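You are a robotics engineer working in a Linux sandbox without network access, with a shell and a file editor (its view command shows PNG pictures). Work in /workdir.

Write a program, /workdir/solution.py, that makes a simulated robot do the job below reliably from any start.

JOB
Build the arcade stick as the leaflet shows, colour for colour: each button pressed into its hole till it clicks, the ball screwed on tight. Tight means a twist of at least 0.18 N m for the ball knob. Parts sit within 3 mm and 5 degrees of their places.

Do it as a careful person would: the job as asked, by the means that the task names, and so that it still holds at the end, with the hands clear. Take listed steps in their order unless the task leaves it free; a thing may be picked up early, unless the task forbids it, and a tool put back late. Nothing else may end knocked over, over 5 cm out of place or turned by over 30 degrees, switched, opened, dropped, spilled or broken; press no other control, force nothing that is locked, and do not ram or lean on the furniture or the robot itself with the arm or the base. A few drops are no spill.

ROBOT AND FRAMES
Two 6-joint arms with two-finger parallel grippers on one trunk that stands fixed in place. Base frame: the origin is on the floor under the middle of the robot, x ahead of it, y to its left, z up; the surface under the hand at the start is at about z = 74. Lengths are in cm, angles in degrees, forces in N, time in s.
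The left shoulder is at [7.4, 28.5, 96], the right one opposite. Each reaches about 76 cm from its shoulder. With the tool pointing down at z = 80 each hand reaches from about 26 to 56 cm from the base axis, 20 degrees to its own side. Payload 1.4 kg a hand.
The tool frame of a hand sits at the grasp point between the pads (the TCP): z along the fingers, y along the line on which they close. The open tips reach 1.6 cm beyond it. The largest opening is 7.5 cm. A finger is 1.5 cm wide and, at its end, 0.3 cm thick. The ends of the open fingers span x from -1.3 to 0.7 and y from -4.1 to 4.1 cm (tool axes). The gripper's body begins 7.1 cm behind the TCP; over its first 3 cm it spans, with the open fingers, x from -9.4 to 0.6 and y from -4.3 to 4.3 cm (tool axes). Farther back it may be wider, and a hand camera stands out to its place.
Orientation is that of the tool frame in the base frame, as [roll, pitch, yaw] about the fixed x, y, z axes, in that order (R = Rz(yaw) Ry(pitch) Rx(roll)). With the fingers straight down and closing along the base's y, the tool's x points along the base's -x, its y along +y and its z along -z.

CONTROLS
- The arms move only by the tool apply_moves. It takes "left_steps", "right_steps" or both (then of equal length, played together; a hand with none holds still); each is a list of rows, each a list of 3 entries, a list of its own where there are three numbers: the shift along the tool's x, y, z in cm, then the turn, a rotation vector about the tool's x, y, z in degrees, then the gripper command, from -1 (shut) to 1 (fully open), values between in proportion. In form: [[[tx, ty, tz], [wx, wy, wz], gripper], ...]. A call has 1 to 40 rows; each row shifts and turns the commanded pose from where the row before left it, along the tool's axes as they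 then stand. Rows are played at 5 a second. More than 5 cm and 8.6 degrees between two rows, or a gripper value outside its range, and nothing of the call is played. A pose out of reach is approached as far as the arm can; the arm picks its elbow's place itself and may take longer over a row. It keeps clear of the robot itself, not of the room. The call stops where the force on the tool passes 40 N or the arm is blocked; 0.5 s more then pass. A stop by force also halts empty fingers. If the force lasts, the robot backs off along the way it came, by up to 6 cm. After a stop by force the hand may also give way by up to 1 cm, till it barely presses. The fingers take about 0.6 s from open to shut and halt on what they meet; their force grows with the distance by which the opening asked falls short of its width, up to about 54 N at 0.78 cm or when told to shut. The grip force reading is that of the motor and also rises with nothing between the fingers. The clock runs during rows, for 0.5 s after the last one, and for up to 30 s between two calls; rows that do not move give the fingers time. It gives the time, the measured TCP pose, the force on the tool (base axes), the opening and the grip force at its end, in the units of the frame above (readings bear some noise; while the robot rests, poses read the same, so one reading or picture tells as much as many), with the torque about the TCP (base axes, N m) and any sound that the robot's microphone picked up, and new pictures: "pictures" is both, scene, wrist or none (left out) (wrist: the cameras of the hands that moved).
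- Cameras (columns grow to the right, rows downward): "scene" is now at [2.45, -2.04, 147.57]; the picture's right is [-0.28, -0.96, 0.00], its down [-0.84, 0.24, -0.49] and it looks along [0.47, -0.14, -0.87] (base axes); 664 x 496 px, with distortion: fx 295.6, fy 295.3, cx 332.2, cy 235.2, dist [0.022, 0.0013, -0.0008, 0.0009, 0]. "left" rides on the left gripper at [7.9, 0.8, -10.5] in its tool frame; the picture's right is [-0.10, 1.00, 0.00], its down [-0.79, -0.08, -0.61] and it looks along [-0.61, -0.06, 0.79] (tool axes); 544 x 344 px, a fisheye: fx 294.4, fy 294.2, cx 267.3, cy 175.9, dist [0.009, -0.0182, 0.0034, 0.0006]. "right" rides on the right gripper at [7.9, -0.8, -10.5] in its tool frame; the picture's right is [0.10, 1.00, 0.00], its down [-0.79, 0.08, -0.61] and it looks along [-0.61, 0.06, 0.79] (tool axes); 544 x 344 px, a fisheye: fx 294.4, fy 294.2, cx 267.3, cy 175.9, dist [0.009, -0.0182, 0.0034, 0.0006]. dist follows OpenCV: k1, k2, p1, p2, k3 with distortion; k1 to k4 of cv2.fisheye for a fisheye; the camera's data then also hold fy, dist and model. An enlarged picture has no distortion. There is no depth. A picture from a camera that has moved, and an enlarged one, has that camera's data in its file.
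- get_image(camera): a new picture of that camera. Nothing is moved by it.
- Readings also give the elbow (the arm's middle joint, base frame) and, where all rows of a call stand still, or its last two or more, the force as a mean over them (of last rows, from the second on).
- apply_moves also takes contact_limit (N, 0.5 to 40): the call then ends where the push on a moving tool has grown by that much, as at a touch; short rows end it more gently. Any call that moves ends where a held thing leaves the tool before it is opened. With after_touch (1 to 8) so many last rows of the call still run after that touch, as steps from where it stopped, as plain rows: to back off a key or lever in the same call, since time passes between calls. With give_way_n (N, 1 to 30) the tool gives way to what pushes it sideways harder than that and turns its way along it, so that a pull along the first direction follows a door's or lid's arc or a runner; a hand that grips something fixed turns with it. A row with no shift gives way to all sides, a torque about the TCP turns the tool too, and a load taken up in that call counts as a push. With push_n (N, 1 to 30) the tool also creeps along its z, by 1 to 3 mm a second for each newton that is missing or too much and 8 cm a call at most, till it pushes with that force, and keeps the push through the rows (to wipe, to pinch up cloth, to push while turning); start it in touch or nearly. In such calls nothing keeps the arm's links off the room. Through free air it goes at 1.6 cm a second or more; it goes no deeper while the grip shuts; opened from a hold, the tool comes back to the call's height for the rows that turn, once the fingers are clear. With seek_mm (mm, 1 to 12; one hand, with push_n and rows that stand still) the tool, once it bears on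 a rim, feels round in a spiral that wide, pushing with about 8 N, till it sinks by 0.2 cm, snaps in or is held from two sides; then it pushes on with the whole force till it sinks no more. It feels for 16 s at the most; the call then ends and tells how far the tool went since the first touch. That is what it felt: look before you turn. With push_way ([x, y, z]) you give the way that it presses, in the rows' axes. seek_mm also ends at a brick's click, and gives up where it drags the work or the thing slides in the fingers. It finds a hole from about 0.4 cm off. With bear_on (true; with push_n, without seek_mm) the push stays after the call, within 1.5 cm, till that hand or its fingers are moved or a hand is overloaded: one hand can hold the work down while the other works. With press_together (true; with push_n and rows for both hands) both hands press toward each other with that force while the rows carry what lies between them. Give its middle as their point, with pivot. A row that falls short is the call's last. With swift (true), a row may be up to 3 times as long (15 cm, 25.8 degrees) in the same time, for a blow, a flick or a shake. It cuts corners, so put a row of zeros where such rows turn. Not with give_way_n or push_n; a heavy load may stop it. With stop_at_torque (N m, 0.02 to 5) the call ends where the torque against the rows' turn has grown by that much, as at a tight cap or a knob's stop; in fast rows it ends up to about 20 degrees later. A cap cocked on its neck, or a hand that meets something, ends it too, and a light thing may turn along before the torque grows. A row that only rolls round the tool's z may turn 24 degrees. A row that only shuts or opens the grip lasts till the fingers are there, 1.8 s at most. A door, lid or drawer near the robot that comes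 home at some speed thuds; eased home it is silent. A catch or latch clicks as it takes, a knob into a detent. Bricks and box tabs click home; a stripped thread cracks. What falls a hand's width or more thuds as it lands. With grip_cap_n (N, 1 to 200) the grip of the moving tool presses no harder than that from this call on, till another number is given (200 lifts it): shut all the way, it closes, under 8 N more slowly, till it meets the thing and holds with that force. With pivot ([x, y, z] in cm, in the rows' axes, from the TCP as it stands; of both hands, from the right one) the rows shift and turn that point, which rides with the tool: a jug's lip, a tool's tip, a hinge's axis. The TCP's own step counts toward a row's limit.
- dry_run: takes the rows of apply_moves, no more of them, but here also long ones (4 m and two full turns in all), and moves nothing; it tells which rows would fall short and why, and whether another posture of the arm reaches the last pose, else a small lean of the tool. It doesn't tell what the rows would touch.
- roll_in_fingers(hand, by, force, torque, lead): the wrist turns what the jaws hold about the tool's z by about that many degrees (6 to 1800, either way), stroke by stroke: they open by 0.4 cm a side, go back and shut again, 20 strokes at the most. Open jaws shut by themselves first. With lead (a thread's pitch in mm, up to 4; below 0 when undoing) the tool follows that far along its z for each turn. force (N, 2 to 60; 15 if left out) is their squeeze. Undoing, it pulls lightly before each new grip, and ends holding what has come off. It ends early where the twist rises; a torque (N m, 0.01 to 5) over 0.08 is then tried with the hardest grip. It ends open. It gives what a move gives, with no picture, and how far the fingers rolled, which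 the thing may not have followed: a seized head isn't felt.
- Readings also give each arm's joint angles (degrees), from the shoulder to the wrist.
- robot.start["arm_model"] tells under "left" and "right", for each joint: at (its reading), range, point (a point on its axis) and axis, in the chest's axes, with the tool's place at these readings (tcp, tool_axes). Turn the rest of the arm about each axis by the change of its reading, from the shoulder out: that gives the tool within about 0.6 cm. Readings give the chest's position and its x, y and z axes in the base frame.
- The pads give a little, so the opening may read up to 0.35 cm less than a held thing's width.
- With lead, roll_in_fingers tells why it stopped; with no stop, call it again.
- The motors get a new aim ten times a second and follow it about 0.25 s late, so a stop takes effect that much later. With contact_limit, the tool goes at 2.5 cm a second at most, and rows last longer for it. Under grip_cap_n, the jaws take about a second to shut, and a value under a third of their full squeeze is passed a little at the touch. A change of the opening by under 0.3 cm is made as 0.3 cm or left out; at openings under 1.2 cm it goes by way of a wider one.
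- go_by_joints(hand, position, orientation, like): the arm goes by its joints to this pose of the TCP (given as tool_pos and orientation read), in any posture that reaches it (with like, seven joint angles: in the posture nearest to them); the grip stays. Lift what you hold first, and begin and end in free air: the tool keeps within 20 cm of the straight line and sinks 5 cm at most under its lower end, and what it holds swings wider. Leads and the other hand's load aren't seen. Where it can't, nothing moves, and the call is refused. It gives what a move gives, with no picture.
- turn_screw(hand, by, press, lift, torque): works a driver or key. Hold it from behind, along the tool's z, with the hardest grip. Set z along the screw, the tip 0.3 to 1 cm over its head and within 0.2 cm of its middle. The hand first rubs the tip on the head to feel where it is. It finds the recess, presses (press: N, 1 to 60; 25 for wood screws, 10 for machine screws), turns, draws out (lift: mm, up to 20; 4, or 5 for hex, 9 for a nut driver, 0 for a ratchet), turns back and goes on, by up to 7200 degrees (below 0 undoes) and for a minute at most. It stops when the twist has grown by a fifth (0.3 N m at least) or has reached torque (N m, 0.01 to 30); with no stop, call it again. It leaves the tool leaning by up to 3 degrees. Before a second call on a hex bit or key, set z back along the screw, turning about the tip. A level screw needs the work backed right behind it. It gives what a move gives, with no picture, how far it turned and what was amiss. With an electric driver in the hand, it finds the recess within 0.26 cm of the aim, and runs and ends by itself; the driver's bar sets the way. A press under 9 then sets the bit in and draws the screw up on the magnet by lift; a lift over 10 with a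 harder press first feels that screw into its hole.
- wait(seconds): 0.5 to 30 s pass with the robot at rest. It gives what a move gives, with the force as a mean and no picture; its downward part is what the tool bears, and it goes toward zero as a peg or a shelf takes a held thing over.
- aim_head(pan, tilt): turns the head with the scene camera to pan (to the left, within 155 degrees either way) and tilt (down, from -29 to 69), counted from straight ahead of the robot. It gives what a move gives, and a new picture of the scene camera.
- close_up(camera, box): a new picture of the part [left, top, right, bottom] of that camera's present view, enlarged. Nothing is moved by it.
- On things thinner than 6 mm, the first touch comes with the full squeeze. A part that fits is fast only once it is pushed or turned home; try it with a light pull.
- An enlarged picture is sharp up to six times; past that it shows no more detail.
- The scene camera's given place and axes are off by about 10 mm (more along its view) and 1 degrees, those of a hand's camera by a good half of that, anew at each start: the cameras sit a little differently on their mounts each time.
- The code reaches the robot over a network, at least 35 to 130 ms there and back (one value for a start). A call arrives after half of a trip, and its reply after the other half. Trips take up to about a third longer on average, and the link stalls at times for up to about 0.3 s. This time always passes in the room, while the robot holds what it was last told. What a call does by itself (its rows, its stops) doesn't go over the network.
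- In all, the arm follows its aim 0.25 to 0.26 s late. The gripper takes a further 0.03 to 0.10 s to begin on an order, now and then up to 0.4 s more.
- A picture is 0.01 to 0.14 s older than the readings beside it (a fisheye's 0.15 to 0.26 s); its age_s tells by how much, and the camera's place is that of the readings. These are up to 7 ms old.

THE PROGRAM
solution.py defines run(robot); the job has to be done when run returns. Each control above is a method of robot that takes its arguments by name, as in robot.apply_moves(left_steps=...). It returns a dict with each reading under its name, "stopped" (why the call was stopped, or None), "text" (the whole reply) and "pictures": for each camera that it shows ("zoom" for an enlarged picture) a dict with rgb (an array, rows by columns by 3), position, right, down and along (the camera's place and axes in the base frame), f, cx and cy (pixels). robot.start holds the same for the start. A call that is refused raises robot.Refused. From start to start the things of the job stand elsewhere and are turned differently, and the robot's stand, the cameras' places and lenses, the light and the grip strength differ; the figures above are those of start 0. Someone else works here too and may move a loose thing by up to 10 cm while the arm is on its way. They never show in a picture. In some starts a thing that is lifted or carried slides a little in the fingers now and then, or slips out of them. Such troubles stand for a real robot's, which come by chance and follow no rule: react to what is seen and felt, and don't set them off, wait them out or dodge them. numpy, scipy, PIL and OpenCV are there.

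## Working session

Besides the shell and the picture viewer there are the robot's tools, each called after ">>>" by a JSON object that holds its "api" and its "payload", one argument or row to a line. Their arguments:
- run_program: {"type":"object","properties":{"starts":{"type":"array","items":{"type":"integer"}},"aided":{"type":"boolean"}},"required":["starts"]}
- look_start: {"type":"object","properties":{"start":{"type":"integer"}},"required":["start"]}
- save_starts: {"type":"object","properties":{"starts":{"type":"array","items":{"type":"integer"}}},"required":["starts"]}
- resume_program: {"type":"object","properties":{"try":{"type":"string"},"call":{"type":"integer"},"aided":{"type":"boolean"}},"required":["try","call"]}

Start 0 reads:
t: 0.0
left_tool_pos: [27.29, 2.2, 98.79]
left_orientation: [-179.9, 0.4, 179.8]
left_force: [-0.9, -0.4, 0.3]
left_wrist_torque: [0.0, 0.01, 0.04]
left_gripper_width: 7.5
left_grasp_force: 0.0
left_joint angles: [47.4, 23.8, 0.0, 73.9, 82.0, 90.3, 47.2]
left_elbow: [14.6, 20.69, 120.2]
right_tool_pos: [30.76, -24.3, 98.69]
right_orientation: [179.7, -0.7, -179.9]
right_force: [0.0, 0.0, -0.2]
right_wrist_torque: [0.02, 0.01, 0.02]
right_gripper_width: 7.5
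right_grasp_force: 0.0
right_joint angles: [10.8, 6.0, 0.0, 96.9, 77.8, 89.6, 10.7]
right_elbow: [10.71, -29.11, 122.29]
chest position: [0.0, 0.02, 96.01]
chest axes: [[1.0, 0.0, 0.0], [0.0, 1.0, 0.0], [0.0, 0.0, 1.0]]
head pan, tilt: [-16.1, 60.6]
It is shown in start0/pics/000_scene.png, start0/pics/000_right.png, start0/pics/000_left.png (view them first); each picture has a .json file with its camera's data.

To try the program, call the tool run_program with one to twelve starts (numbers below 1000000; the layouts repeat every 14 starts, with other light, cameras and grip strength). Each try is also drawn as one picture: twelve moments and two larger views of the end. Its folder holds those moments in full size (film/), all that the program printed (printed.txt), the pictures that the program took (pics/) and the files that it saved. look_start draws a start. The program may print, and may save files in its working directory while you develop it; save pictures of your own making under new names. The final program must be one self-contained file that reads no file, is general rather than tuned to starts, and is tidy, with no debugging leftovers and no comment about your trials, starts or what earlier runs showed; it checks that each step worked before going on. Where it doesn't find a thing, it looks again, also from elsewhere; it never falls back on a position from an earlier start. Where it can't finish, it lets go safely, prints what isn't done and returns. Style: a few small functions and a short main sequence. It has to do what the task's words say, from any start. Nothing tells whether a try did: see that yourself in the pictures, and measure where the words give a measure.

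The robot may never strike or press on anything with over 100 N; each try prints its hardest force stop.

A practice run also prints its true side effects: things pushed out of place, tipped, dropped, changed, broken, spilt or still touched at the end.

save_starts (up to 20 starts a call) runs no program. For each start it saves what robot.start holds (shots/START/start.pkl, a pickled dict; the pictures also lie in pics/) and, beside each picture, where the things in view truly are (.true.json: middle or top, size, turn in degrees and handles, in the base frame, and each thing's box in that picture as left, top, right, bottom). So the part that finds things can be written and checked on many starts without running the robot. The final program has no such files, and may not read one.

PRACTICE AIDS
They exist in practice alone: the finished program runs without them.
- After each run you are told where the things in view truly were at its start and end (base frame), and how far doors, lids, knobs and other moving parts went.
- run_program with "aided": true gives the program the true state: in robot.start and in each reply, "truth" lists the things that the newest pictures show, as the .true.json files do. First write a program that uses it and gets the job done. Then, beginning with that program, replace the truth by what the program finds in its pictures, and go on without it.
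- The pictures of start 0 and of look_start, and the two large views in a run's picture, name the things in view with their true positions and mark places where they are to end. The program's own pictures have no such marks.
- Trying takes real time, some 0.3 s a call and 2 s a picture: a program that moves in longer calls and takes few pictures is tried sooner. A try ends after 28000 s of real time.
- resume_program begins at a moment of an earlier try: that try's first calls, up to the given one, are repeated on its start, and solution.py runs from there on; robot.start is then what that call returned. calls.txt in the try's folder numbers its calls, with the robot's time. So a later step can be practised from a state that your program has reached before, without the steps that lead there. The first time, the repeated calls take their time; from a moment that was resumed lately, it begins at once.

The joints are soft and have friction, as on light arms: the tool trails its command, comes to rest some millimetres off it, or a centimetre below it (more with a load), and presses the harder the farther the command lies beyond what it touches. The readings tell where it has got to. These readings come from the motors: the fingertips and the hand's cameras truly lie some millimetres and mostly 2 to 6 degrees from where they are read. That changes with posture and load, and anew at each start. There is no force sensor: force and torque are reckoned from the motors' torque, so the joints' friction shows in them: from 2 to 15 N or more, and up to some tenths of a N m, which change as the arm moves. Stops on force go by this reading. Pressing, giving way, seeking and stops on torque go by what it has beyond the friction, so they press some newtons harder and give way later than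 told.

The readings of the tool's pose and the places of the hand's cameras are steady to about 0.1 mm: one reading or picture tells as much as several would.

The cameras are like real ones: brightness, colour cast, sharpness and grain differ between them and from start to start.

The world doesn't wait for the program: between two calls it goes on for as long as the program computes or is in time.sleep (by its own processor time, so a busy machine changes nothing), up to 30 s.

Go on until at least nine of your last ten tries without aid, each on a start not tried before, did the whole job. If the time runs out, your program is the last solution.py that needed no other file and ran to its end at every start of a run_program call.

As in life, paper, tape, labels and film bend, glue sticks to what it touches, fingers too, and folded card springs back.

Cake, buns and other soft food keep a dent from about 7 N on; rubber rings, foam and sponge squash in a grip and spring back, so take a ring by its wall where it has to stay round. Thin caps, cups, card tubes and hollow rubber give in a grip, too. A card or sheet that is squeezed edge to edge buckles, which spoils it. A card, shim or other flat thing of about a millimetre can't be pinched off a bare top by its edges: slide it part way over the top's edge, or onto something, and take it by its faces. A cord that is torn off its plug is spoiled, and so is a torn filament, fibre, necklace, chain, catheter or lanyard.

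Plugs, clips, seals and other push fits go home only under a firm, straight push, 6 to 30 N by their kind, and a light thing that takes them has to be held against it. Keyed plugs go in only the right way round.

```bash
cd /workdir; ls -laR . | head -50; cat start0/pics/*.json
```

```text
.:
total 16
drwxr-xr-x  4 agent agent 4096 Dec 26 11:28 .
drwxr-xr-x 22 root  root  4096 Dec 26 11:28 ..
drwxr-xr-x  2 agent agent 4096 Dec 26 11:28 pics
drwxr-xr-x  3 agent agent 4096 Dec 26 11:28 start0

./pics:
total 8
drwxr-xr-x 2 agent agent 4096 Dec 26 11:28 .
drwxr-xr-x 4 agent agent 4096 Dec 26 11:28 ..

./start0:
total 12
drwxr-xr-x 3 agent agent 4096 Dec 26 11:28 .
drwxr-xr-x 4 agent agent 4096 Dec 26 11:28 ..
drwxr-xr-x 2 agent agent 4096 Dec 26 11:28 pics

./start0/pics:
total 1116
drwxr-xr-x 2 agent agent   4096 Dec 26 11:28 .
drwxr-xr-x 3 agent agent   4096 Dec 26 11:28 ..
-rw-r--r-- 1 agent agent    271 Jan  1  1970 000_left.json
-rw-r--r-- 1 agent agent 293675 Jan  1  1970 000_left.png
-rw-r--r-- 1 agent agent    271 Jan  1  1970 000_right.json
-rw-r--r-- 1 agent agent 315117 Jan  1  1970 000_right.png
-rw-r--r-- 1 agent agent    272 Jan  1  1970 000_scene.json
-rw-r--r-- 1 agent agent 510075 Jan  1  1970 000_scene.png
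{"position": [19.31, 2.95, 109.17], "right": [0.1016, 0.9949, -0.0002], "down": [0.7812, -0.0797, 0.6192], "along": [0.616, -0.0632, -0.7853], "f": 294.4, "cx": 267.3, "cy": 175.9, "fy": 294.2, "dist": [0.009, -0.0182, 0.0034, 0.0006], "model": "fisheye", "age_s": 0.168}{"position": [22.94, -25.16, 109.22], "right": [-0.0992, 0.995, 0.0065], "down": [0.7933, 0.0752, 0.6043], "along": [0.6008, 0.0651, -0.7968], "f": 294.4, "cx": 267.3, "cy": 175.9, "fy": 294.2, "dist": [0.009, -0.0182, 0.0034, 0.0006], "model": "fisheye", "age_s": 0.229}{"position": [2.45, -2.04, 147.57], "right": [-0.2779, -0.9606, 0.0], "down": [-0.8367, 0.2421, -0.4912], "along": [0.4719, -0.1365, -0.871], "f": 295.6, "cx": 332.2, "cy": 235.2, "fy": 295.3, "dist": [0.022, 0.0013, -0.0008, 0.0009, 0], "model": "radial", "age_s": 0.031}
```

View /workdir/start0/pics/000_scene.png

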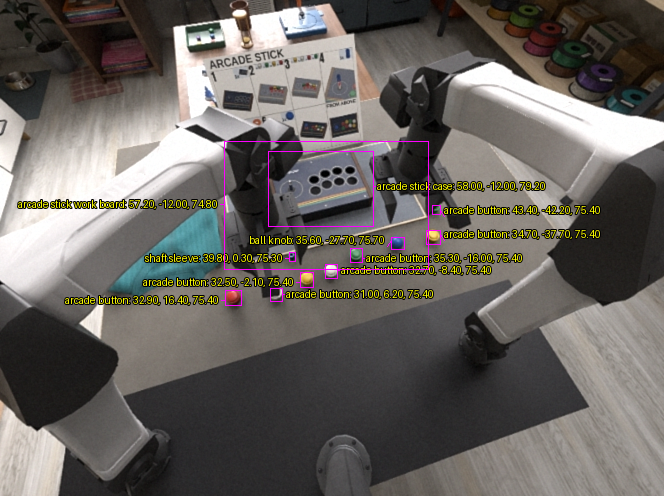

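View /workdir/start0/pics/000_right.png

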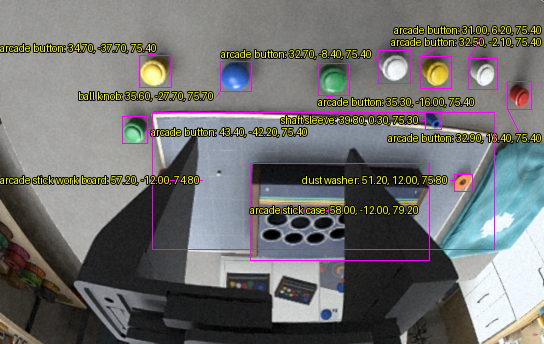

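View /workdir/start0/pics/000_left.png

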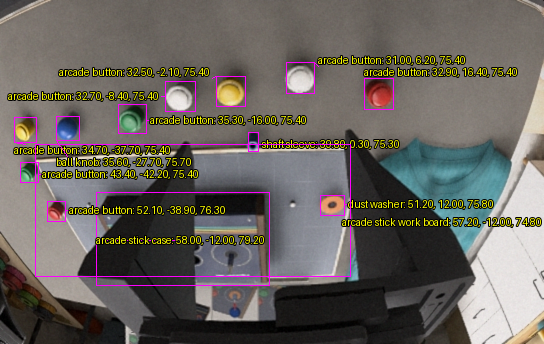

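>>> {"api": "save_starts", "payload": {
  "starts": [0,1,2,3,4,5,6,7,8,9,10,11,12,13]
}}

```text
shots/0: start.pkl, pics/000_scene.true.json, pics/000_right.true.json, pics/000_left.true.json
shots/1: start.pkl, pics/000_scene.true.json, pics/000_right.true.json, pics/000_left.true.json
shots/2: start.pkl, pics/000_scene.true.json, pics/000_right.true.json, pics/000_left.true.json
shots/3: start.pkl, pics/000_scene.true.json, pics/000_right.true.json, pics/000_left.true.json
shots/4: start.pkl, pics/000_scene.true.json, pics/000_right.true.json, pics/000_left.true.json
shots/5: start.pkl, pics/000_scene.true.json, pics/000_right.true.json, pics/000_left.true.json
shots/6: start.pkl, pics/000_scene.true.json, pics/000_right.true.json, pics/000_left.true.json
shots/7: start.pkl, pics/000_scene.true.json, pics/000_right.true.json, pics/000_left.true.json
shots/8: start.pkl, pics/000_scene.true.json, pics/000_right.true.json, pics/000_left.true.json
shots/9: start.pkl, pics/000_scene.true.json, pics/000_right.true.json, pics/000_left.true.json
shots/10: start.pkl, pics/000_scene.true.json, pics/000_right.true.json, pics/000_left.true.json
shots/11: start.pkl, pics/000_scene.true.json, pics/000_right.true.json, pics/000_left.true.json
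shots/12: start.pkl, pics/000_scene.true.json, pics/000_right.true.json, pics/000_left.true.json
shots/13: start.pkl, pics/000_scene.true.json, pics/000_right.true.json, pics/000_left.true.json
```

```bash
cd /workdir; nproc; free -g; python3 -c "import cv2, scipy, numpy, sys; print(cv2.__version__, scipy.__version__, numpy.__version__, sys.version)"; pip list 2>/dev/null | head -50
```

```text
2
               total        used        free      shared  buff/cache   available
Mem:               3           0           3           0           0           3
Swap:              0           0           0
4.12.0 1.16.1 2.3.5 3.13.15 (main, Aug  5 2026, 12:25:43) [GCC 15.3.0]
```

```bash
cd /workdir; ls shots/0 shots/0/pics; cat shots/0/pics/000_scene.true.json; echo; cat shots/0/pics/000_left.true.json; python3 -c "
import pickle
d=pickle.load(open('shots/0/start.pkl','rb'))
for k,v in d.items():
    if k=='pictures':
        for c,p in v.items(): print(c,{a:(b if a!='rgb' else b.shape) for a,b in p.items()})
    else: print(k,':',v)
"
```

```text
shots/0:
pics
start.pkl

shots/0/pics:
000_left.json
000_left.png
000_left.true.json
000_right.json
000_right.png
000_right.true.json
000_scene.json
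000_scene.png
000_scene.true.json
{"time_s": 0.0, "things": [{"name": "arcade stick case", "centre": [58.0, -12.0, 79.2], "size": [27.0, 18.2, 8.6], "yaw": -90.0, "tilt": 0, "foot_top_z": [74.9, 83.5], "box": [268, 151, 373, 226]}, {"name": "shaft sleeve", "centre": [39.8, 0.3, 75.3], "size": [1.4, 1.3, 2.6], "yaw": -46.0, "tilt": 0, "foot_top_z": [74.0, 76.6], "box": [289, 252, 295, 261]}, {"name": "dust washer", "centre": [51.2, 12.0, 75.8], "size": [3.8, 3.6, 0.2], "yaw": -90.0, "tilt": 0, "foot_top_z": [75.7, 75.9]}, {"name": "arcade button", "centre": [52.1, -38.9, 76.3], "size": [3.3, 3.3, 2.8], "yaw": -165.0, "tilt": 0, "foot_top_z": [74.9, 77.7]}, {"name": "arcade button", "centre": [32.5, -2.1, 75.4], "size": [3.3, 3.3, 2.8], "yaw": -154.0, "tilt": 0, "foot_top_z": [74.0, 76.8], "box": [300, 272, 313, 287]}, {"name": "arcade button", "centre": [35.3, -16.0, 75.4], "size": [3.3, 3.3, 2.8], "yaw": 177.0, "tilt": 0, "foot_top_z": [74.0, 76.8], "box": [350, 248, 362, 262]}, {"name": "arcade button", "centre": [32.7, -8.4, 75.4], "size": [3.3, 3.3, 2.8], "yaw": -164.0, "tilt": 0, "foot_top_z": [74.0, 76.8], "box": [325, 264, 337, 278]}, {"name": "arcade button", "centre": [43.4, -42.2, 75.4], "size": [3.3, 3.3, 2.8], "yaw": -12.0, "tilt": 0, "foot_top_z": [74.0, 76.8], "box": [432, 205, 440, 214]}, {"name": "arcade button", "centre": [32.9, 16.4, 75.4], "size": [3.3, 3.3, 2.8], "yaw": -71.0, "tilt": 0, "foot_top_z": [74.0, 76.8], "box": [225, 290, 241, 305]}, {"name": "arcade button", "centre": [31.0, 6.2, 75.4], "size": [3.3, 3.3, 2.8], "yaw": 93.0, "tilt": 0, "foot_top_z": [74.0, 76.8], "box": [270, 288, 282, 301]}, {"name": "arcade button", "centre": [34.7, -37.7, 75.4], "size": [3.3, 3.3, 2.8], "yaw": 161.0, "tilt": 0, "foot_top_z": [74.0, 76.8], "box": [426, 230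, 440, 244]}, {"name": "ball knob", "centre": [35.6, -27.7, 75.7], "size": [3.5, 3.5, 3.3], "yaw": -142.0, "tilt": 0, "foot_top_z": [74.0, 77.3], "box": [391, 237, 404, 249]}, {"name": "arcade stick work board", "centre": [57.2, -12.0, 74.8], "size": [55.0, 32.0, 1.7], "yaw": -90.0, "tilt": 0, "foot_top_z": [74.0, 75.7], "box": [224, 141, 428, 269]}]}
{"time_s": 0.0, "things": [{"name": "arcade stick case", "centre": [58.0, -12.0, 79.2], "size": [27.0, 18.2, 8.6], "yaw": -90.0, "tilt": 0, "foot_top_z": [74.9, 83.5], "box": [96, 192, 269, 285]}, {"name": "shaft sleeve", "centre": [39.8, 0.3, 75.3], "size": [1.4, 1.3, 2.6], "yaw": -46.0, "tilt": 0, "foot_top_z": [74.0, 76.6], "box": [248, 132, 258, 151]}, {"name": "dust washer", "centre": [51.2, 12.0, 75.8], "size": [3.8, 3.6, 0.2], "yaw": -90.0, "tilt": 0, "foot_top_z": [75.7, 75.9], "box": [320, 195, 344, 215]}, {"name": "arcade button", "centre": [52.1, -38.9, 76.3], "size": [3.3, 3.3, 2.8], "yaw": -165.0, "tilt": 0, "foot_top_z": [74.9, 77.7], "box": [47, 201, 65, 221]}, {"name": "arcade button", "centre": [32.5, -2.1, 75.4], "size": [3.3, 3.3, 2.8], "yaw": -154.0, "tilt": 0, "foot_top_z": [74.0, 76.8], "box": [216, 76, 245, 106]}, {"name": "arcade button", "centre": [35.3, -16.0, 75.4], "size": [3.3, 3.3, 2.8], "yaw": 177.0, "tilt": 0, "foot_top_z": [74.0, 76.8], "box": [118, 104, 146, 133]}, {"name": "arcade button", "centre": [32.7, -8.4, 75.4], "size": [3.3, 3.3, 2.8], "yaw": -164.0, "tilt": 0, "foot_top_z": [74.0, 76.8], "box": [165, 81, 195, 111]}, {"name": "arcade button", "centre": [43.4, -42.2, 75.4], "size": [3.3, 3.3, 2.8], "yaw": -12.0, "tilt": 0, "foot_top_z": [74.0, 76.8], "box": [20, 162, 38, 182]}, {"name": "arcade button", "centre": [32.9, 16.4, 75.4], "size": [3.3, 3.3, 2.8], "yaw": -71.0, "tilt": 0,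 "foot_top_z": [74.0, 76.8], "box": [364, 78, 393, 109]}, {"name": "arcade button", "centre": [31.0, 6.2, 75.4], "size": [3.3, 3.3, 2.8], "yaw": 93.0, "tilt": 0, "foot_top_z": [74.0, 76.8], "box": [286, 62, 314, 93]}, {"name": "arcade button", "centre": [34.7, -37.7, 75.4], "size": [3.3, 3.3, 2.8], "yaw": 161.0, "tilt": 0, "foot_top_z": [74.0, 76.8], "box": [14, 117, 36, 142]}, {"name": "ball knob", "centre": [35.6, -27.7, 75.7], "size": [3.5, 3.5, 3.3], "yaw": -142.0, "tilt": 0, "foot_top_z": [74.0, 77.3], "box": [56, 116, 79, 140]}, {"name": "arcade stick work board", "centre": [57.2, -12.0, 74.8], "size": [55.0, 32.0, 1.7], "yaw": -90.0, "tilt": 0, "foot_top_z": [74.0, 75.7], "box": [35, 144, 350, 276]}]}stopped : None
text : t: 0.0
left_tool_pos: [27.29, 2.2, 98.79]
left_orientation: [-179.9, 0.4, 179.8]
left_force: [-0.9, -0.4, 0.3]
left_wrist_torque: [0.0, 0.01, 0.04]
left_gripper_width: 7.5
left_grasp_force: 0.0
left_joint angles: [47.4, 23.8, 0.0, 73.9, 82.0, 90.3, 47.2]
left_elbow: [14.6, 20.69, 120.2]
right_tool_pos: [30.76, -24.3, 98.69]
right_orientation: [179.7, -0.7, -179.9]
right_force: [0.0, 0.0, -0.2]
right_wrist_torque: [0.02, 0.01, 0.02]
right_gripper_width: 7.5
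right_grasp_force: 0.0
right_joint angles: [10.8, 6.0, 0.0, 96.9, 77.8, 89.6, 10.7]
right_elbow: [10.71, -29.11, 122.29]
chest position: [0.0, 0.02, 96.01]
chest axes: [[1.0, 0.0, 0.0], [0.0, 1.0, 0.0], [0.0, 0.0, 1.0]]
head pan, tilt: [-16.1, 60.6]
t : 0.0
left_tool_pos : [27.29, 2.2, 98.79]
left_orientation : [-179.9, 0.4, 179.8]
left_force : [-0.9, -0.4, 0.3]
left_wrist_torque : [0.0, 0.01, 0.04]
left_gripper_width : 7.5
left_grasp_force : 0.0
left_joint angles : [47.4, 23.8, 0.0, 73.9, 82.0, 90.3, 47.2]
left_elbow : [14.6, 20.69, 120.2]
right_tool_pos : [30.76, -24.3, 98.69]
right_orientation : [179.7, -0.7, -179.9]
right_force : [0.0, 0.0, -0.2]
right_wrist_torque : [0.02, 0.01, 0.02]
right_gripper_width : 7.5
right_grasp_force : 0.0
right_joint angles : [10.8, 6.0, 0.0, 96.9, 77.8, 89.6, 10.7]
right_elbow : [10.71, -29.11, 122.29]
chest position : [0.0, 0.02, 96.01]
chest axes : [[1.0, 0.0, 0.0], [0.0, 1.0, 0.0], [0.0, 0.0, 1.0]]
head pan, tilt : [-16.1, 60.6]
scene {'position': array([  2.45,  -2.04, 147.57]), 'right': array([-0.2779, -0.9606,  0.    ]), 'down': array([-0.8367,  0.2421, -0.4912]), 'along': array([ 0.4719, -0.1365, -0.871 ]), 'f': 295.6, 'cx': 332.2, 'cy': 235.2, 'fy': 295.3, 'dist': array([ 0.022 ,  0.0013, -0.0008,  0.0009,  0.    ]), 'model': 'radial', 'age_s': 0.031, 'rgb': (496, 664, 3)}
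right {'position': array([ 22.94, -25.16, 109.22]), 'right': array([-0.0992,  0.995 ,  0.0065]), 'down': array([0.7933, 0.0752, 0.6043]), 'along': array([ 0.6008,  0.0651, -0.7968]), 'f': 294.4, 'cx': 267.3, 'cy': 175.9, 'fy': 294.2, 'dist': array([ 0.009 , -0.0182,  0.0034,  0.0006]), 'model': 'fisheye', 'age_s': 0.229, 'rgb': (344, 544, 3)}
left {'position': array([ 19.31,   2.95, 109.17]), 'right': array([ 1.016e-01,  9.949e-01, -2.000e-04]), 'down': array([ 0.7812, -0.0797,  0.6192]), 'along': array([ 0.616 , -0.0632, -0.7853]), 'f': 294.4, 'cx': 267.3, 'cy': 175.9, 'fy': 294.2, 'dist': array([ 0.009 , -0.0182,  0.0034,  0.0006]), 'model': 'fisheye', 'age_s': 0.168, 'rgb': (344, 544, 3)}
arm_model : {'left': {'at': [47.39, 23.77, 0.0, 73.88, 82.02, 90.29, 47.16], 'range': [[-148.0, 173.0], [-88.0, 118.0], [0.0, 0.0], [2.0, 175.0], [-88.0, 88.0], [2.0, 178.0], [-118.0, 118.0]], 'point': [[6.0, 30.0, -4.09], [7.35, 28.53, 0.0], [7.35, 28.53, 0.0], [14.56, 20.7, 24.16], [31.54, 2.24, 26.85], [34.24, -0.7, 19.47], [31.59, 2.2, 15.92]], 'axis': [[0.0, 0.0, -1.0], [0.7359, 0.677, 0.0], [0.0, 0.0, 0.0], [0.7359, 0.677, 0.0], [0.7359, 0.677, 0.0], [0.677, -0.7359, 0.0059], [-0.0078, 0.0009, 1.0]], 'slides': [False, False, False, False, False, False, False], 'tcp': [27.3, 2.21, 2.79], 'tool_axes': [[-1.0, 0.0039, -0.0078], [0.0039, 1.0, -0.0009], [0.0078, -0.0009, -1.0]]}, 'right': {'at': [10.84, 5.96, 0.0, 96.88, 77.76, 89.55, 10.73], 'range': [[-148.0, 173.0], [-88.0, 118.0], [0.0, 0.0], [2.0, 175.0], [-88.0, 88.0], [2.0, 178.0], [-118.0, 118.0]], 'point': [[6.0, -30.0, -4.09], [7.96, -29.62, 0.0], [7.96, -29.62, 0.0], [10.65, -29.11, 26.26], [35.43, -24.37, 26.66], [39.23, -23.64, 19.22], [35.31, -24.36, 15.73]], 'axis': [[0.0, 0.0, 1.0], [-0.188, 0.9822, 0.0], [0.0, 0.0,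 0.0], [-0.188, 0.9822, 0.0], [-0.188, 0.9822, 0.0], [-0.9821, -0.188, 0.0104], [-0.0117, 0.0057, -0.9999]], 'slides': [False, False, False, False, False, False, False], 'tcp': [30.76, -24.3, 2.69], 'tool_axes': [[-0.9999, -0.0019, 0.0117], [-0.0018, 1.0, 0.0057], [-0.0117, 0.0057, -0.9999]]}}
```

```bash
cd /workdir; python3 -c "
import cv2, numpy as np
ims=[cv2.imread(f'shots/{i}/pics/000_scene.png') for i in range(14)]
for k in range(0,14,4):
    g=ims[k:k+4]
    while len(g)<4: g.append(np.zeros_like(ims[0]))
    cv2.imwrite(f'/tmp/m{k}.png',np.vstack([np.hstack(g[:2]),np.hstack(g[2:])]))
"
```

```text
(no output)
```

View /tmp/m0.png

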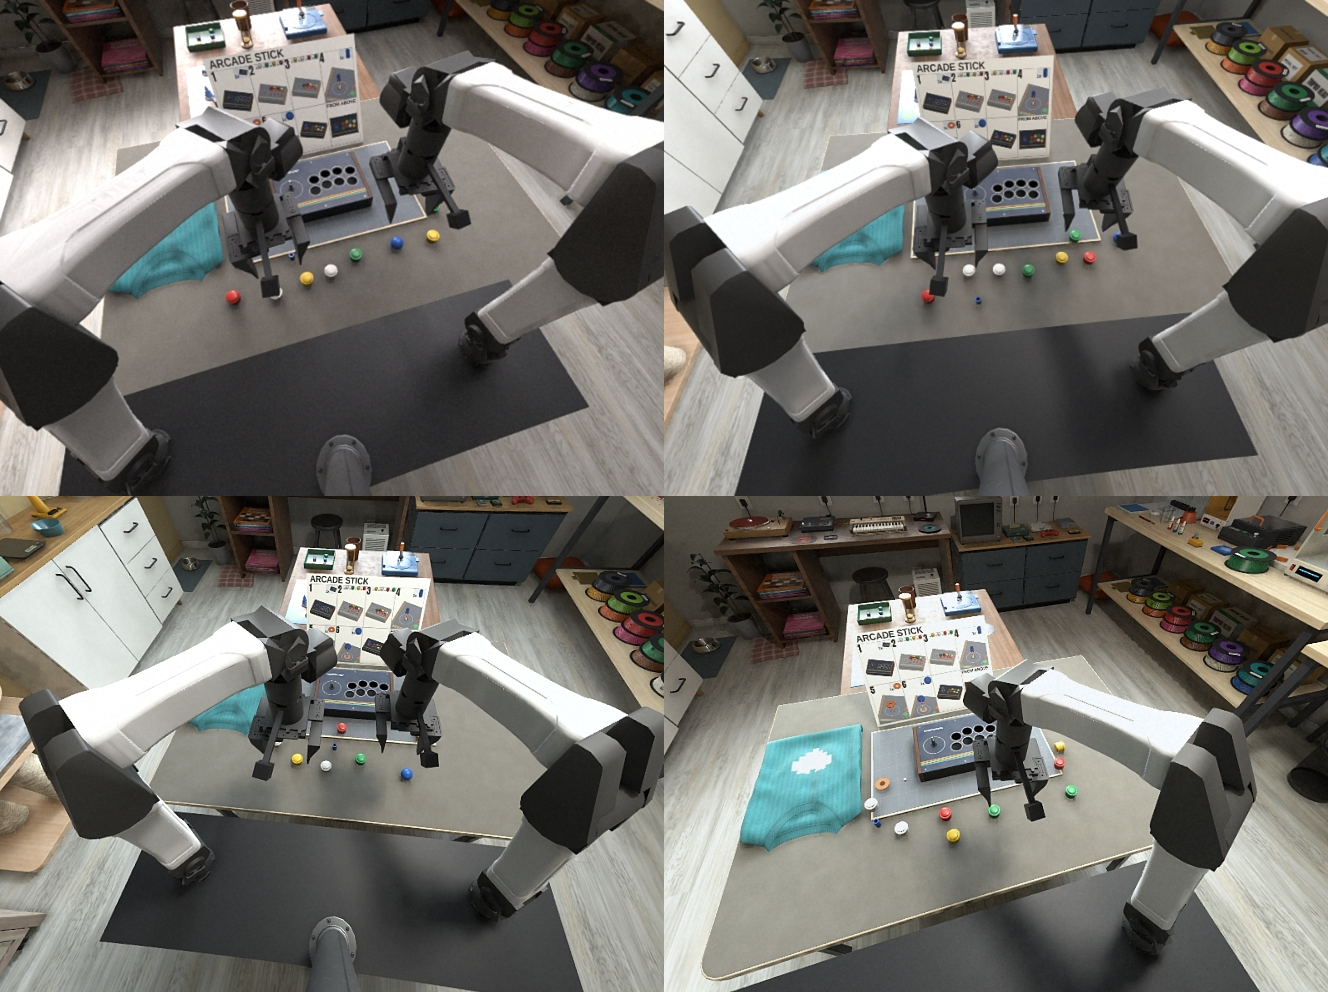

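View /tmp/m4.png

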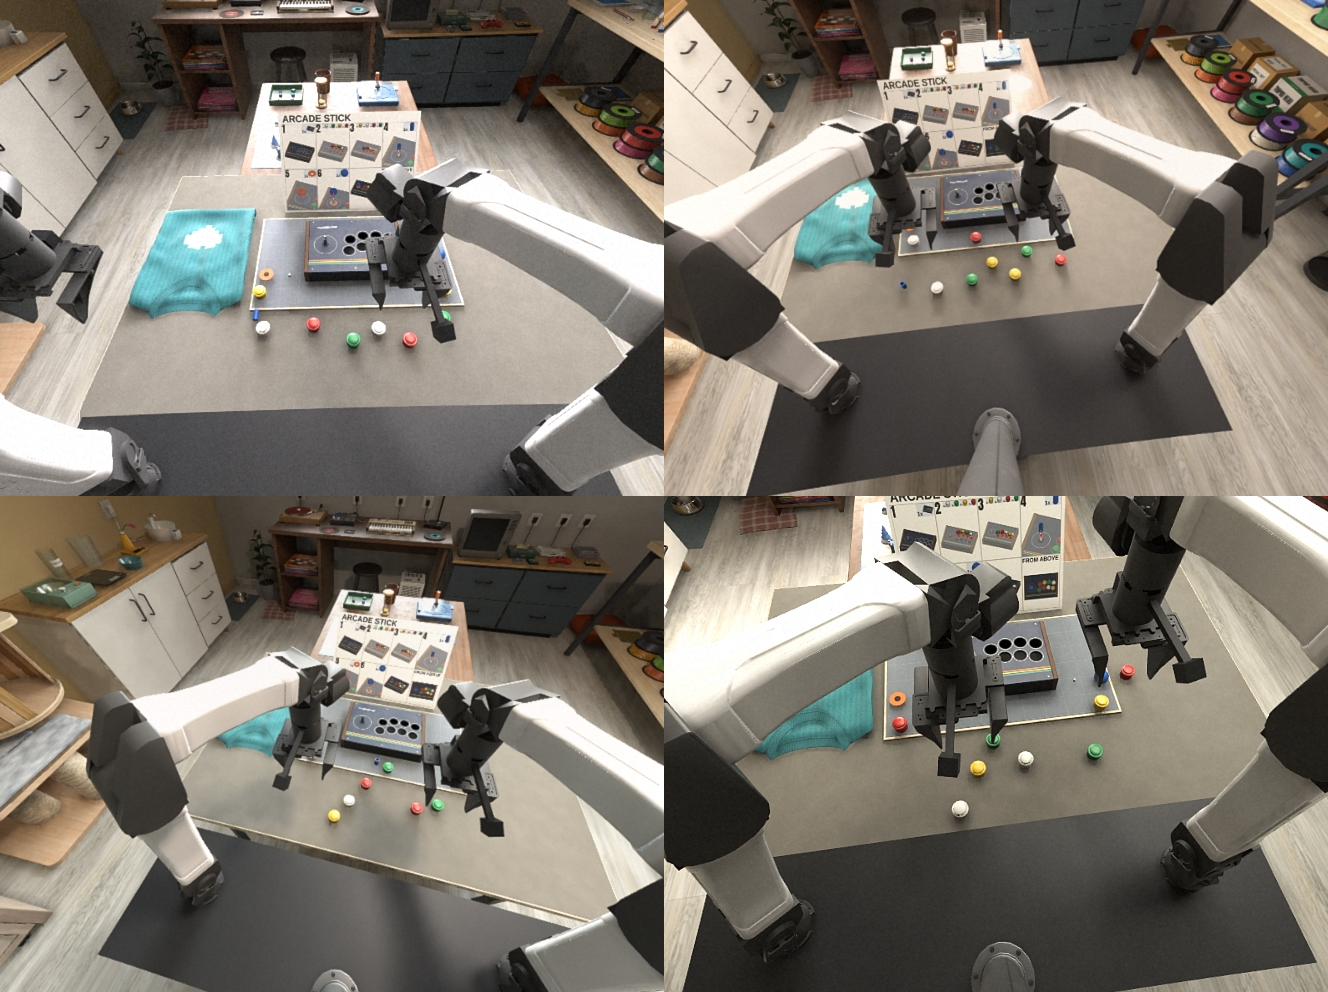

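```bash
cd /workdir; python3 -c "
import json,pickle
for i in range(14):
    seen={}
    for c in ['scene','left','right']:
        for t in json.load(open(f'shots/{i}/pics/000_{c}.true.json'))['things']:
            seen[(t['name'],tuple(t['centre']))]=t
    d=pickle.load(open(f'shots/{i}/start.pkl','rb'))
    print(i,d['left_tool_pos'],d['right_tool_pos'],d['head pan, tilt'],d['chest position'])
    s=''
    for (n,c),t in sorted(seen.items()):
        n=n.replace('arcade ','').replace('stick ','')
        if n=='button': s+=f' b{c[0]:.0f},{c[1]:.0f},{c[2]}'
        else: s+=f' | {n} {c} {t[\"yaw\"] if n in (\"case\",\"work board\") else \"\"} {t[\"size\"] if n in (\"case\",) else \"\"}'
    print('   ',s)
"
```

```text
0 [27.29, 2.2, 98.79] [30.76, -24.3, 98.69] [-16.1, 60.6] [0.0, 0.02, 96.01]
     b31,6,75.4 b32,-2,75.4 b33,-8,75.4 b33,16,75.4 b35,-38,75.4 b35,-16,75.4 b43,-42,75.4 b52,-39,76.3 | case (58.0, -12.0, 79.2) -90.0 [27.0, 18.2, 8.6] | work board (57.2, -12.0, 74.8) -90.0  | ball knob (35.6, -27.7, 75.7)   | dust washer (51.2, 12.0, 75.8)   | shaft sleeve (39.8, 0.3, 75.3)  
1 [26.88, 5.34, 98.75] [32.78, -22.34, 98.63] [-6.4, 58.8] [-0.0, 0.0, 96.02]
     b29,15,75.4 b34,-12,75.4 b35,-4,75.4 b35,4,75.4 b36,-29,75.4 b36,-22,75.4 b42,-27,76.3 b44,15,76.3 | case (58.0, -7.0, 79.2) -90.0 [27.0, 18.2, 8.6] | work board (57.2, -7.0, 74.8) -90.0  | ball knob (41.0, -39.5, 75.7)   | dust washer (51.2, 17.0, 75.8)   | shaft sleeve (26.9, 2.3, 75.3)  
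2 [24.94, 10.99, 102.87] [31.56, -11.14, 98.73] [5.6, 57.4] [-0.01, 0.01, 95.99]
     b36,6,75.4 b37,15,75.4 b39,-4,75.4 b43,23,75.4 b50,-23,76.3 b50,2,76.3 b56,-22,76.3 b64,-25,76.3 | case (63.6, -0.6, 79.2) -89.0 [27.0, 18.2, 8.6] | work board (62.8, -0.6, 74.8) -89.0  | ball knob (35.9, -18.2, 75.7)   | dust washer (56.6, 23.3, 75.8)   | shaft sleeve (43.1, 4.1, 75.3)  
3 [27.12, 45.07, 102.86] [30.74, -13.0, 98.71] [-14.2, 49.3] [-0.02, -0.0, 96.01]
     b36,0,75.4 b40,-12,75.4 b40,-34,75.4 b41,13,75.4 b42,1,75.4 b49,-34,76.3 b50,20,76.3 b56,-37,75.6 | case (63.0, -7.0, 79.2) -90.0 [27.0, 18.2, 8.6] | work board (62.2, -7.0, 74.8) -90.0  | ball knob (49.5, -27.0, 76.6)   | dust washer (56.2, 17.0, 75.8)   | shaft sleeve (44.7, 18.7, 75.3)  
4 [28.15, 43.61, 100.78] [30.0, -14.39, 98.72] [-1.1, 51.0] [0.01, -0.0, 95.98]
     b32,-19,75.4 b32,-5,75.4 b35,-12,75.4 b36,16,75.4 b36,4,75.4 b38,-28,75.4 b45,-30,76.3 b45,18,76.3 | case (58.0, -7.0, 79.2) -90.0 [27.0, 18.2, 8.6] | work board (57.2, -7.0, 74.8) -90.0  | ball knob (56.0, -31.0, 76.6)   | dust washer (51.2, 17.0, 75.8)   | shaft sleeve (39.9, 18.6, 74.7)   | teal t-shirt (60.2, 37.0, 75.1)  
5 [30.5, 13.54, 98.74] [30.81, -12.67, 98.67] [-7.0, 60.3] [0.01, -0.01, 96.0]
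     b29,13,75.4 b31,3,75.4 b31,-9,75.4 b34,-23,75.4 b35,-3,75.4 b38,-14,75.4 b44,1,76.3 b45,20,76.3 | case (58.0, -2.0, 79.2) -90.0 [27.0, 18.2, 8.6] | work board (57.2, -2.0, 74.8) -90.0  | ball knob (51.1, -27.0, 76.6)   | dust washer (51.2, 22.0, 75.8)   | shaft sleeve (31.5, 23.0, 75.3)  
6 [29.83, 14.77, 98.74] [29.71, -15.05, 98.74] [12.7, 52.2] [-0.01, 0.02, 96.0]
     b30,8,75.4 b36,5,75.4 b38,-15,75.4 b40,-20,75.4 b42,1,75.4 b48,20,76.3 b49,-5,76.3 b49,-27,76.3 | case (63.0, -2.0, 79.2) -90.0 [27.0, 18.2, 8.6] | work board (62.2, -2.0, 74.8) -90.0  | ball knob (56.4, -26.8, 76.6)   | dust washer (56.2, 22.0, 75.8)   | shaft sleeve (50.6, -1.4, 76.2)  
7 [27.05, 2.32, 98.71] [31.91, -23.36, 102.83] [-9.0, 61.0] [0.01, -0.0, 96.01]
     b23,5,75.4 b31,0,75.4 b32,-25,75.4 b32,-10,75.4 b37,-4,75.4 b43,-30,76.3 b44,16,76.3 b52,-39,75.4 | case (58.0, -7.0, 79.2) -90.0 [27.0, 18.2, 8.6] | work board (57.2, -7.0, 74.8) -90.0  | ball knob (50.4, -31.6, 76.6)   | dust washer (51.2, 17.0, 75.8)   | shaft sleeve (34.6, 5.7, 75.3)  
8 [36.04, 21.48, 98.7] [29.17, -41.58, 98.31] [11.3, 58.8] [0.0, -0.0, 96.0]
     b42,12,75.4 b46,-2,75.4 b46,5,75.4 b47,21,75.4 b47,-20,75.4 b47,-10,75.4 b55,34,76.3 b56,27,76.3 | case (68.0, 8.0, 79.2) -90.0 [27.0, 18.2, 8.6] | work board (67.2, 8.0, 74.8) -90.0  | ball knob (56.5, -17.5, 76.6)   | dust washer (61.2, 32.0, 75.8)   | shaft sleeve (38.4, 18.6, 75.3)  
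9 [32.76, 22.13, 98.71] [28.13, -43.56, 98.47] [-2.9, 53.7] [-0.0, -0.01, 96.01]
     b38,11,75.4 b38,26,75.4 b42,-10,75.4 b44,14,75.4 b46,4,75.4 b47,-7,75.4 b54,13,76.3 b63,-17,76.3 | case (68.2, 9.6, 79.2) -90.0 [27.0, 18.2, 8.6] | work board (67.4, 9.6, 74.8) -90.0  | ball knob (65.6, -10.2, 76.6)   | dust washer (61.4, 33.6, 75.8)   | shaft sleeve (46.4, 8.6, 75.3)  
10 [26.96, 4.81, 98.77] [28.05, -18.17, 101.72] [-14.6, 60.9] [-0.01, 0.0, 96.0]
     b28,1,75.4 b31,-5,75.4 b34,-27,75.4 b37,-0,75.4 b44,-26,76.3 b44,-10,76.3 b44,19,76.3 b56,-32,76.3 | case (58.0, -7.0, 79.2) -90.0 [27.0, 18.2, 8.6] | work board (57.2, -7.0, 74.8) -90.0  | ball knob (41.9, -36.5, 75.7)   | dust washer (51.2, 17.0, 75.8)   | shaft sleeve (36.6, 11.1, 75.3)  
11 [31.69, 10.78, 98.75] [30.82, -12.59, 98.72] [-8.6, 58.9] [0.01, 0.02, 95.99]
     b33,-4,75.4 b34,6,75.4 b34,16,75.4 b35,-32,75.4 b37,-15,75.4 b39,-30,75.6 b42,23,76.3 b44,8,76.3 | case (58.0, -2.0, 79.2) -90.0 [27.0, 18.2, 8.6] | work board (57.2, -2.0, 74.8) -90.0  | ball knob (56.4, -28.7, 76.6)   | dust washer (51.2, 22.0, 75.8)   | shaft sleeve (40.0, 3.2, 75.3)  
12 [30.4, 13.51, 98.75] [29.97, -15.63, 102.93] [-6.5, 59.0] [0.01, 0.01, 96.01]
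     b31,9,75.4 b36,-4,75.4 b37,10,75.4 b42,-25,76.3 b44,1,76.3 b44,20,76.3 b50,-22,76.3 b52,-32,75.6 | case (58.0, -2.0, 79.2) -90.0 [27.0, 18.2, 8.6] | work board (57.2, -2.0, 74.8) -90.0  | ball knob (39.9, -30.9, 75.7)   | dust washer (51.2, 22.0, 75.8)   | shaft sleeve (36.7, 5.0, 75.3)  
13 [30.75, 12.71, 98.77] [25.19, -47.67, 98.57] [-4.4, 57.1] [0.0, 0.01, 96.0]
     b34,19,75.4 b35,10,75.4 b37,3,75.4 b37,-13,75.4 b40,-27,75.4 b47,12,76.3 b51,-32,76.3 b58,-38,75.6 | case (63.0, -7.0, 79.2) -90.0 [27.0, 18.2, 8.6] | work board (62.2, -7.0, 74.8) -90.0  | ball knob (58.2, -28.5, 76.6)   | dust washer (56.2, 17.0, 75.8)   | shaft sleeve (35.8, -2.1, 75.3)  
```

```bash
cd /workdir; python3 -c "
import json,pickle
for i in range(14):
    seen={}
    for c in ['scene','left','right']:
        for t in json.load(open(f'shots/{i}/pics/000_{c}.true.json'))['things']:
            seen[(t['name'],tuple(t['centre']))]=t
    for (n,c),t in sorted(seen.items()):
        if t['tilt']!=0 or (n=='arcade button' and c[2] not in (75.4,76.3)) or n=='ball knob' or (n=='shaft sleeve' and c[2]<75): print(i,t)
"
cat > solution.py <<'EOF'
import numpy as np
def run(robot):
    s=robot.start
    print(s['truth'] if 'truth' in s else '')
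    r=robot.go_by_joints(hand='left',position=[25,42,100],orientation=[180,0,180])
    print(r['text'])
    r=robot.go_by_joints(hand='right',position=[25,-45,100],orientation=[180,0,180])
    print(r['text'])
    r=robot.aim_head(pan=-7,tilt=48)
    print(r['text'])
    p=r['pictures']['scene']
    def proj(X):
        d=np.array(X)-p['position']
        return p['cx']+p['f']*d@p['right']/(d@p['along']),p['cy']+p['f']*d@p['down']/(d@p['along'])
    u,v=proj([80,-7,88])
    for box in ([u-90,v-70,u+90,v+70],[u-90,v-70,u,v],[u,v-70,u+90,v],[u-90,v-10,u,v+60],[u,v-10,u+90,v+60]):
        r=robot.close_up(camera='scene',box=[int(b) for b in box])
        print(r['text'],{k:(v.shape if k=='rgb' else v) for k,v in r['pictures']['zoom'].items()})
    u,v=proj([58,-7,80])
    r=robot.close_up(camera='scene',box=[int(b) for b in [u-60,v-45,u+60,v+45]])
    u,v=proj([40,16,75])
    r=robot.close_up(camera='scene',box=[int(b) for b in [u-60,v-45,u+60,v+45]])
EOF
```

```text
0 {'name': 'ball knob', 'centre': [35.6, -27.7, 75.7], 'size': [3.5, 3.5, 3.3], 'yaw': -142.0, 'tilt': 0, 'foot_top_z': [74.0, 77.3], 'box': [220, 61, 251, 91]}
1 {'name': 'ball knob', 'centre': [41.0, -39.5, 75.7], 'size': [3.5, 3.5, 3.3], 'yaw': 51.0, 'tilt': 0, 'foot_top_z': [74.0, 77.3], 'box': [109, 84, 137, 113]}
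2 {'name': 'ball knob', 'centre': [35.9, -18.2, 75.7], 'size': [3.5, 3.5, 3.3], 'yaw': -122.0, 'tilt': 0, 'foot_top_z': [74.0, 77.3], 'box': [190, 66, 220, 97]}
3 {'name': 'arcade button', 'centre': [55.6, -37.2, 75.6], 'size': [3.3, 3.3, 2.8], 'yaw': -11.0, 'tilt': 84, 'foot_top_z': [73.2, 77.9], 'box': [114, 203, 124, 213]}
3 {'name': 'ball knob', 'centre': [49.5, -27.0, 76.6], 'size': [3.5, 3.5, 3.3], 'yaw': 176.0, 'tilt': 0, 'foot_top_z': [74.9, 78.2]}
4 {'name': 'ball knob', 'centre': [56.0, -31.0, 76.6], 'size': [3.5, 3.5, 3.3], 'yaw': -121.0, 'tilt': 0, 'foot_top_z': [74.9, 78.2], 'box': [122, 175, 143, 196]}
4 {'name': 'shaft sleeve', 'centre': [39.9, 18.6, 74.7], 'size': [1.4, 1.3, 2.6], 'yaw': 90.0, 'tilt': 90, 'foot_top_z': [73.8, 75.5], 'box': [442, 126, 457, 144]}Traceback (most recent call last):
  File "<string>", line 9, in <module>
    if t['tilt']!=0 or (n=='arcade button' and c[2] not in (75.4,76.3)) or n=='ball knob' or (n=='shaft sleeve' and c[2]<75): print(i,t)
       ~^^^^^^^^
KeyError: 'tilt'
```

>>> {"api": "run_program", "payload": {
  "starts": [4],
  "aided": true
}}

```text
start 4: the program ran to its end; ended at 4 s after 10 calls; force stops 0; side effects: none; picture: runs/002_start4/film.png
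truly, at the start (base frame, cm): arcade stick case middle [58.0, -7.0, 79.2], turned -90.0 degrees; shaft sleeve middle [39.9, 18.6, 74.7], turned 90.0 degrees; dust washer middle [51.2, 17.0, 75.8], turned -90.0 degrees; arcade button middle [32.2, -18.6, 75.4], turned 30.0 degrees; arcade button middle [45.4, 18.0, 76.3], turned -14.0 degrees; arcade button middle [32.4, -5.4, 75.4], turned -102.0 degrees; arcade button middle [35.1, -11.7, 75.4], turned 171.0 degrees; arcade button middle [37.5, -27.8, 75.4], turned -28.0 degrees; arcade button middle [36.5, 4.0, 75.4], turned 122.0 degrees; arcade button middle [35.9, 16.1, 75.4], turned 140.0 degrees; arcade button middle [44.8, -29.7, 76.3], turned 55.0 degrees; ball knob middle [56.0, -31.0, 76.6], turned -121.0 degrees; arcade stick work board middle [57.2, -7.0, 74.8], turned -90.0 degrees; teal t-shirt middle [60.2, 37.0, 75.1], its own corners (two of the hem, then the upper outer ends) [[44.5, 32.4, 74.9], [44.5, 41.6, 75.0], [54.7, 47.0, 75.0], [54.7, 26.9, 75.0]], the middle of its top edge [41.9, 37.0, 74.2], 28% lying open
truly, at the end (base frame, cm): arcade stick case middle [58.0, -7.0, 79.2], turned -90.0 degrees; shaft sleeve middle [39.9, 18.6, 74.7], turned 90.0 degrees; dust washer middle [51.2, 17.0, 75.8], turned -90.0 degrees; arcade button middle [32.2, -18.6, 75.4], turned 30.0 degrees; arcade button middle [45.4, 18.0, 76.3], turned -14.0 degrees; arcade button middle [32.4, -5.4, 75.4], turned -102.0 degrees; arcade button middle [35.1, -11.7, 75.4], turned 171.0 degrees; arcade button middle [37.5, -27.8, 75.4], turned -28.0 degrees; arcade button middle [36.5, 4.0, 75.4], turned 122.0 degrees; arcade button middle [35.9, 16.1, 75.4], turned 140.0 degrees; arcade button middle [44.8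, -29.7, 76.3], turned 55.0 degrees; ball knob middle [56.0, -31.0, 76.6], turned -121.0 degrees; teal t-shirt middle [60.2, 37.0, 75.1], its own corners (two of the hem, then the upper outer ends) [[44.5, 32.4, 74.9], [44.5, 41.6, 75.0], [54.7, 47.0, 75.0], [54.7, 26.9, 75.0]], the middle of its top edge [41.9, 37.0, 74.2], 28% lying open
dth: 7.5
right_grasp_force: 0.0
right_joint angles: [-32.0, 1.9, 0.0, 98.3, 79.1, 90.5, -31.4]
right_elbow: [8.39, -31.49, 122.4]
chest position: [0.01, -0.0, 95.98]
chest axes: [[1.0, -0.0001, 0.0], [0.0001, 1.0, 0.0], [0.0, 0.0, 1.0]]
head pan, tilt: [-1.1, 51.0]
t: 3.6
left_tool_pos: [25.09, 42.03, 100.02]
left_orientation: [179.7, -0.2, -179.7]
left_force: [3.1, -0.4, 1.9]
left_wrist_torque: [0.03, 0.03, 0.02]
left_gripper_width: 7.5
left_grasp_force: 0.1
left_joint angles: [-26.9, -1.6, 0.0, 101.6, 80.1, 90.3, -26.7]
left_elbow: [7.1, 30.61, 122.41]
right_tool_pos: [25.35, -45.28, 99.88]
right_orientation: [-179.3, 0.2, 179.6]
right_force: [2.8, -1.1, 1.0]
right_wrist_torque: [-0.12, -0.03, -0.05]
right_gripper_width: 7.5
right_grasp_force: 0.1
right_joint angles: [-32.5, 1.9, 0.0, 98.4, 79.2, 90.5, -32.1]
right_elbow: [8.39, -31.49, 122.4]
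chest position: [0.01, -0.0, 95.98]
chest axes: [[1.0, 0.0, 0.0], [0.0, 1.0, 0.0], [0.0, 0.0, 1.0]]
head pan, tilt: [-7.0, 47.9]
3.57 times; it has an f, cx and cy of its own {'position': array([  4.23,  -1.08, 149.37]), 'right': array([-0.1218, -0.9926,  0.    ]), 'down': array([-0.7369,  0.0904, -0.67  ]), 'along': array([ 0.665 , -0.0816, -0.7424]), 'f': 1131.4, 'cx': 371.8, 'cy': 430.9, 'age_s': 0.033, 'rgb': (498, 664, 3)}
7.14 times; it has an f, cx and cy of its own {'position': array([  4.23,  -1.08, 149.37]), 'right': array([-0.1218, -0.9926,  0.    ]), 'down': array([-0.7369,  0.0904, -0.67  ]), 'along': array([ 0.665 , -0.0816, -0.7424]), 'f': 2264.1, 'cx': 732.3, 'cy': 862.4, 'age_s': 0.043, 'rgb': (498, 664, 3)}
7.14 times; it has an f, cx and cy of its own {'position': array([  4.23,  -1.08, 149.37]), 'right': array([-0.1218, -0.9926,  0.    ]), 'down': array([-0.7369,  0.0904, -0.67  ]), 'along': array([ 0.665 , -0.0816, -0.7424]), 'f': 2264.1, 'cx': 91.5, 'cy': 862.4, 'age_s': 0.043, 'rgb': (498, 664, 3)}
7.11 times; it has an f, cx and cy of its own {'position': array([  4.23,  -1.08, 149.37]), 'right': array([-0.1218, -0.9926,  0.    ]), 'down': array([-0.7369,  0.0904, -0.67  ]), 'along': array([ 0.665 , -0.0816, -0.7424]), 'f': 2256.1, 'cx': 731.1, 'cy': 435.2, 'age_s': 0.053, 'rgb': (498, 664, 3)}
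7.11 times; it has an f, cx and cy of its own {'position': array([  4.23,  -1.08, 149.37]), 'right': array([-0.1218, -0.9926,  0.    ]), 'down': array([-0.7369,  0.0904, -0.67  ]), 'along': array([ 0.665 , -0.0816, -0.7424]), 'f': 2256.1, 'cx': 92.1, 'cy': 435.2, 'age_s': 0.053, 'rgb': (498, 664, 3)}
```

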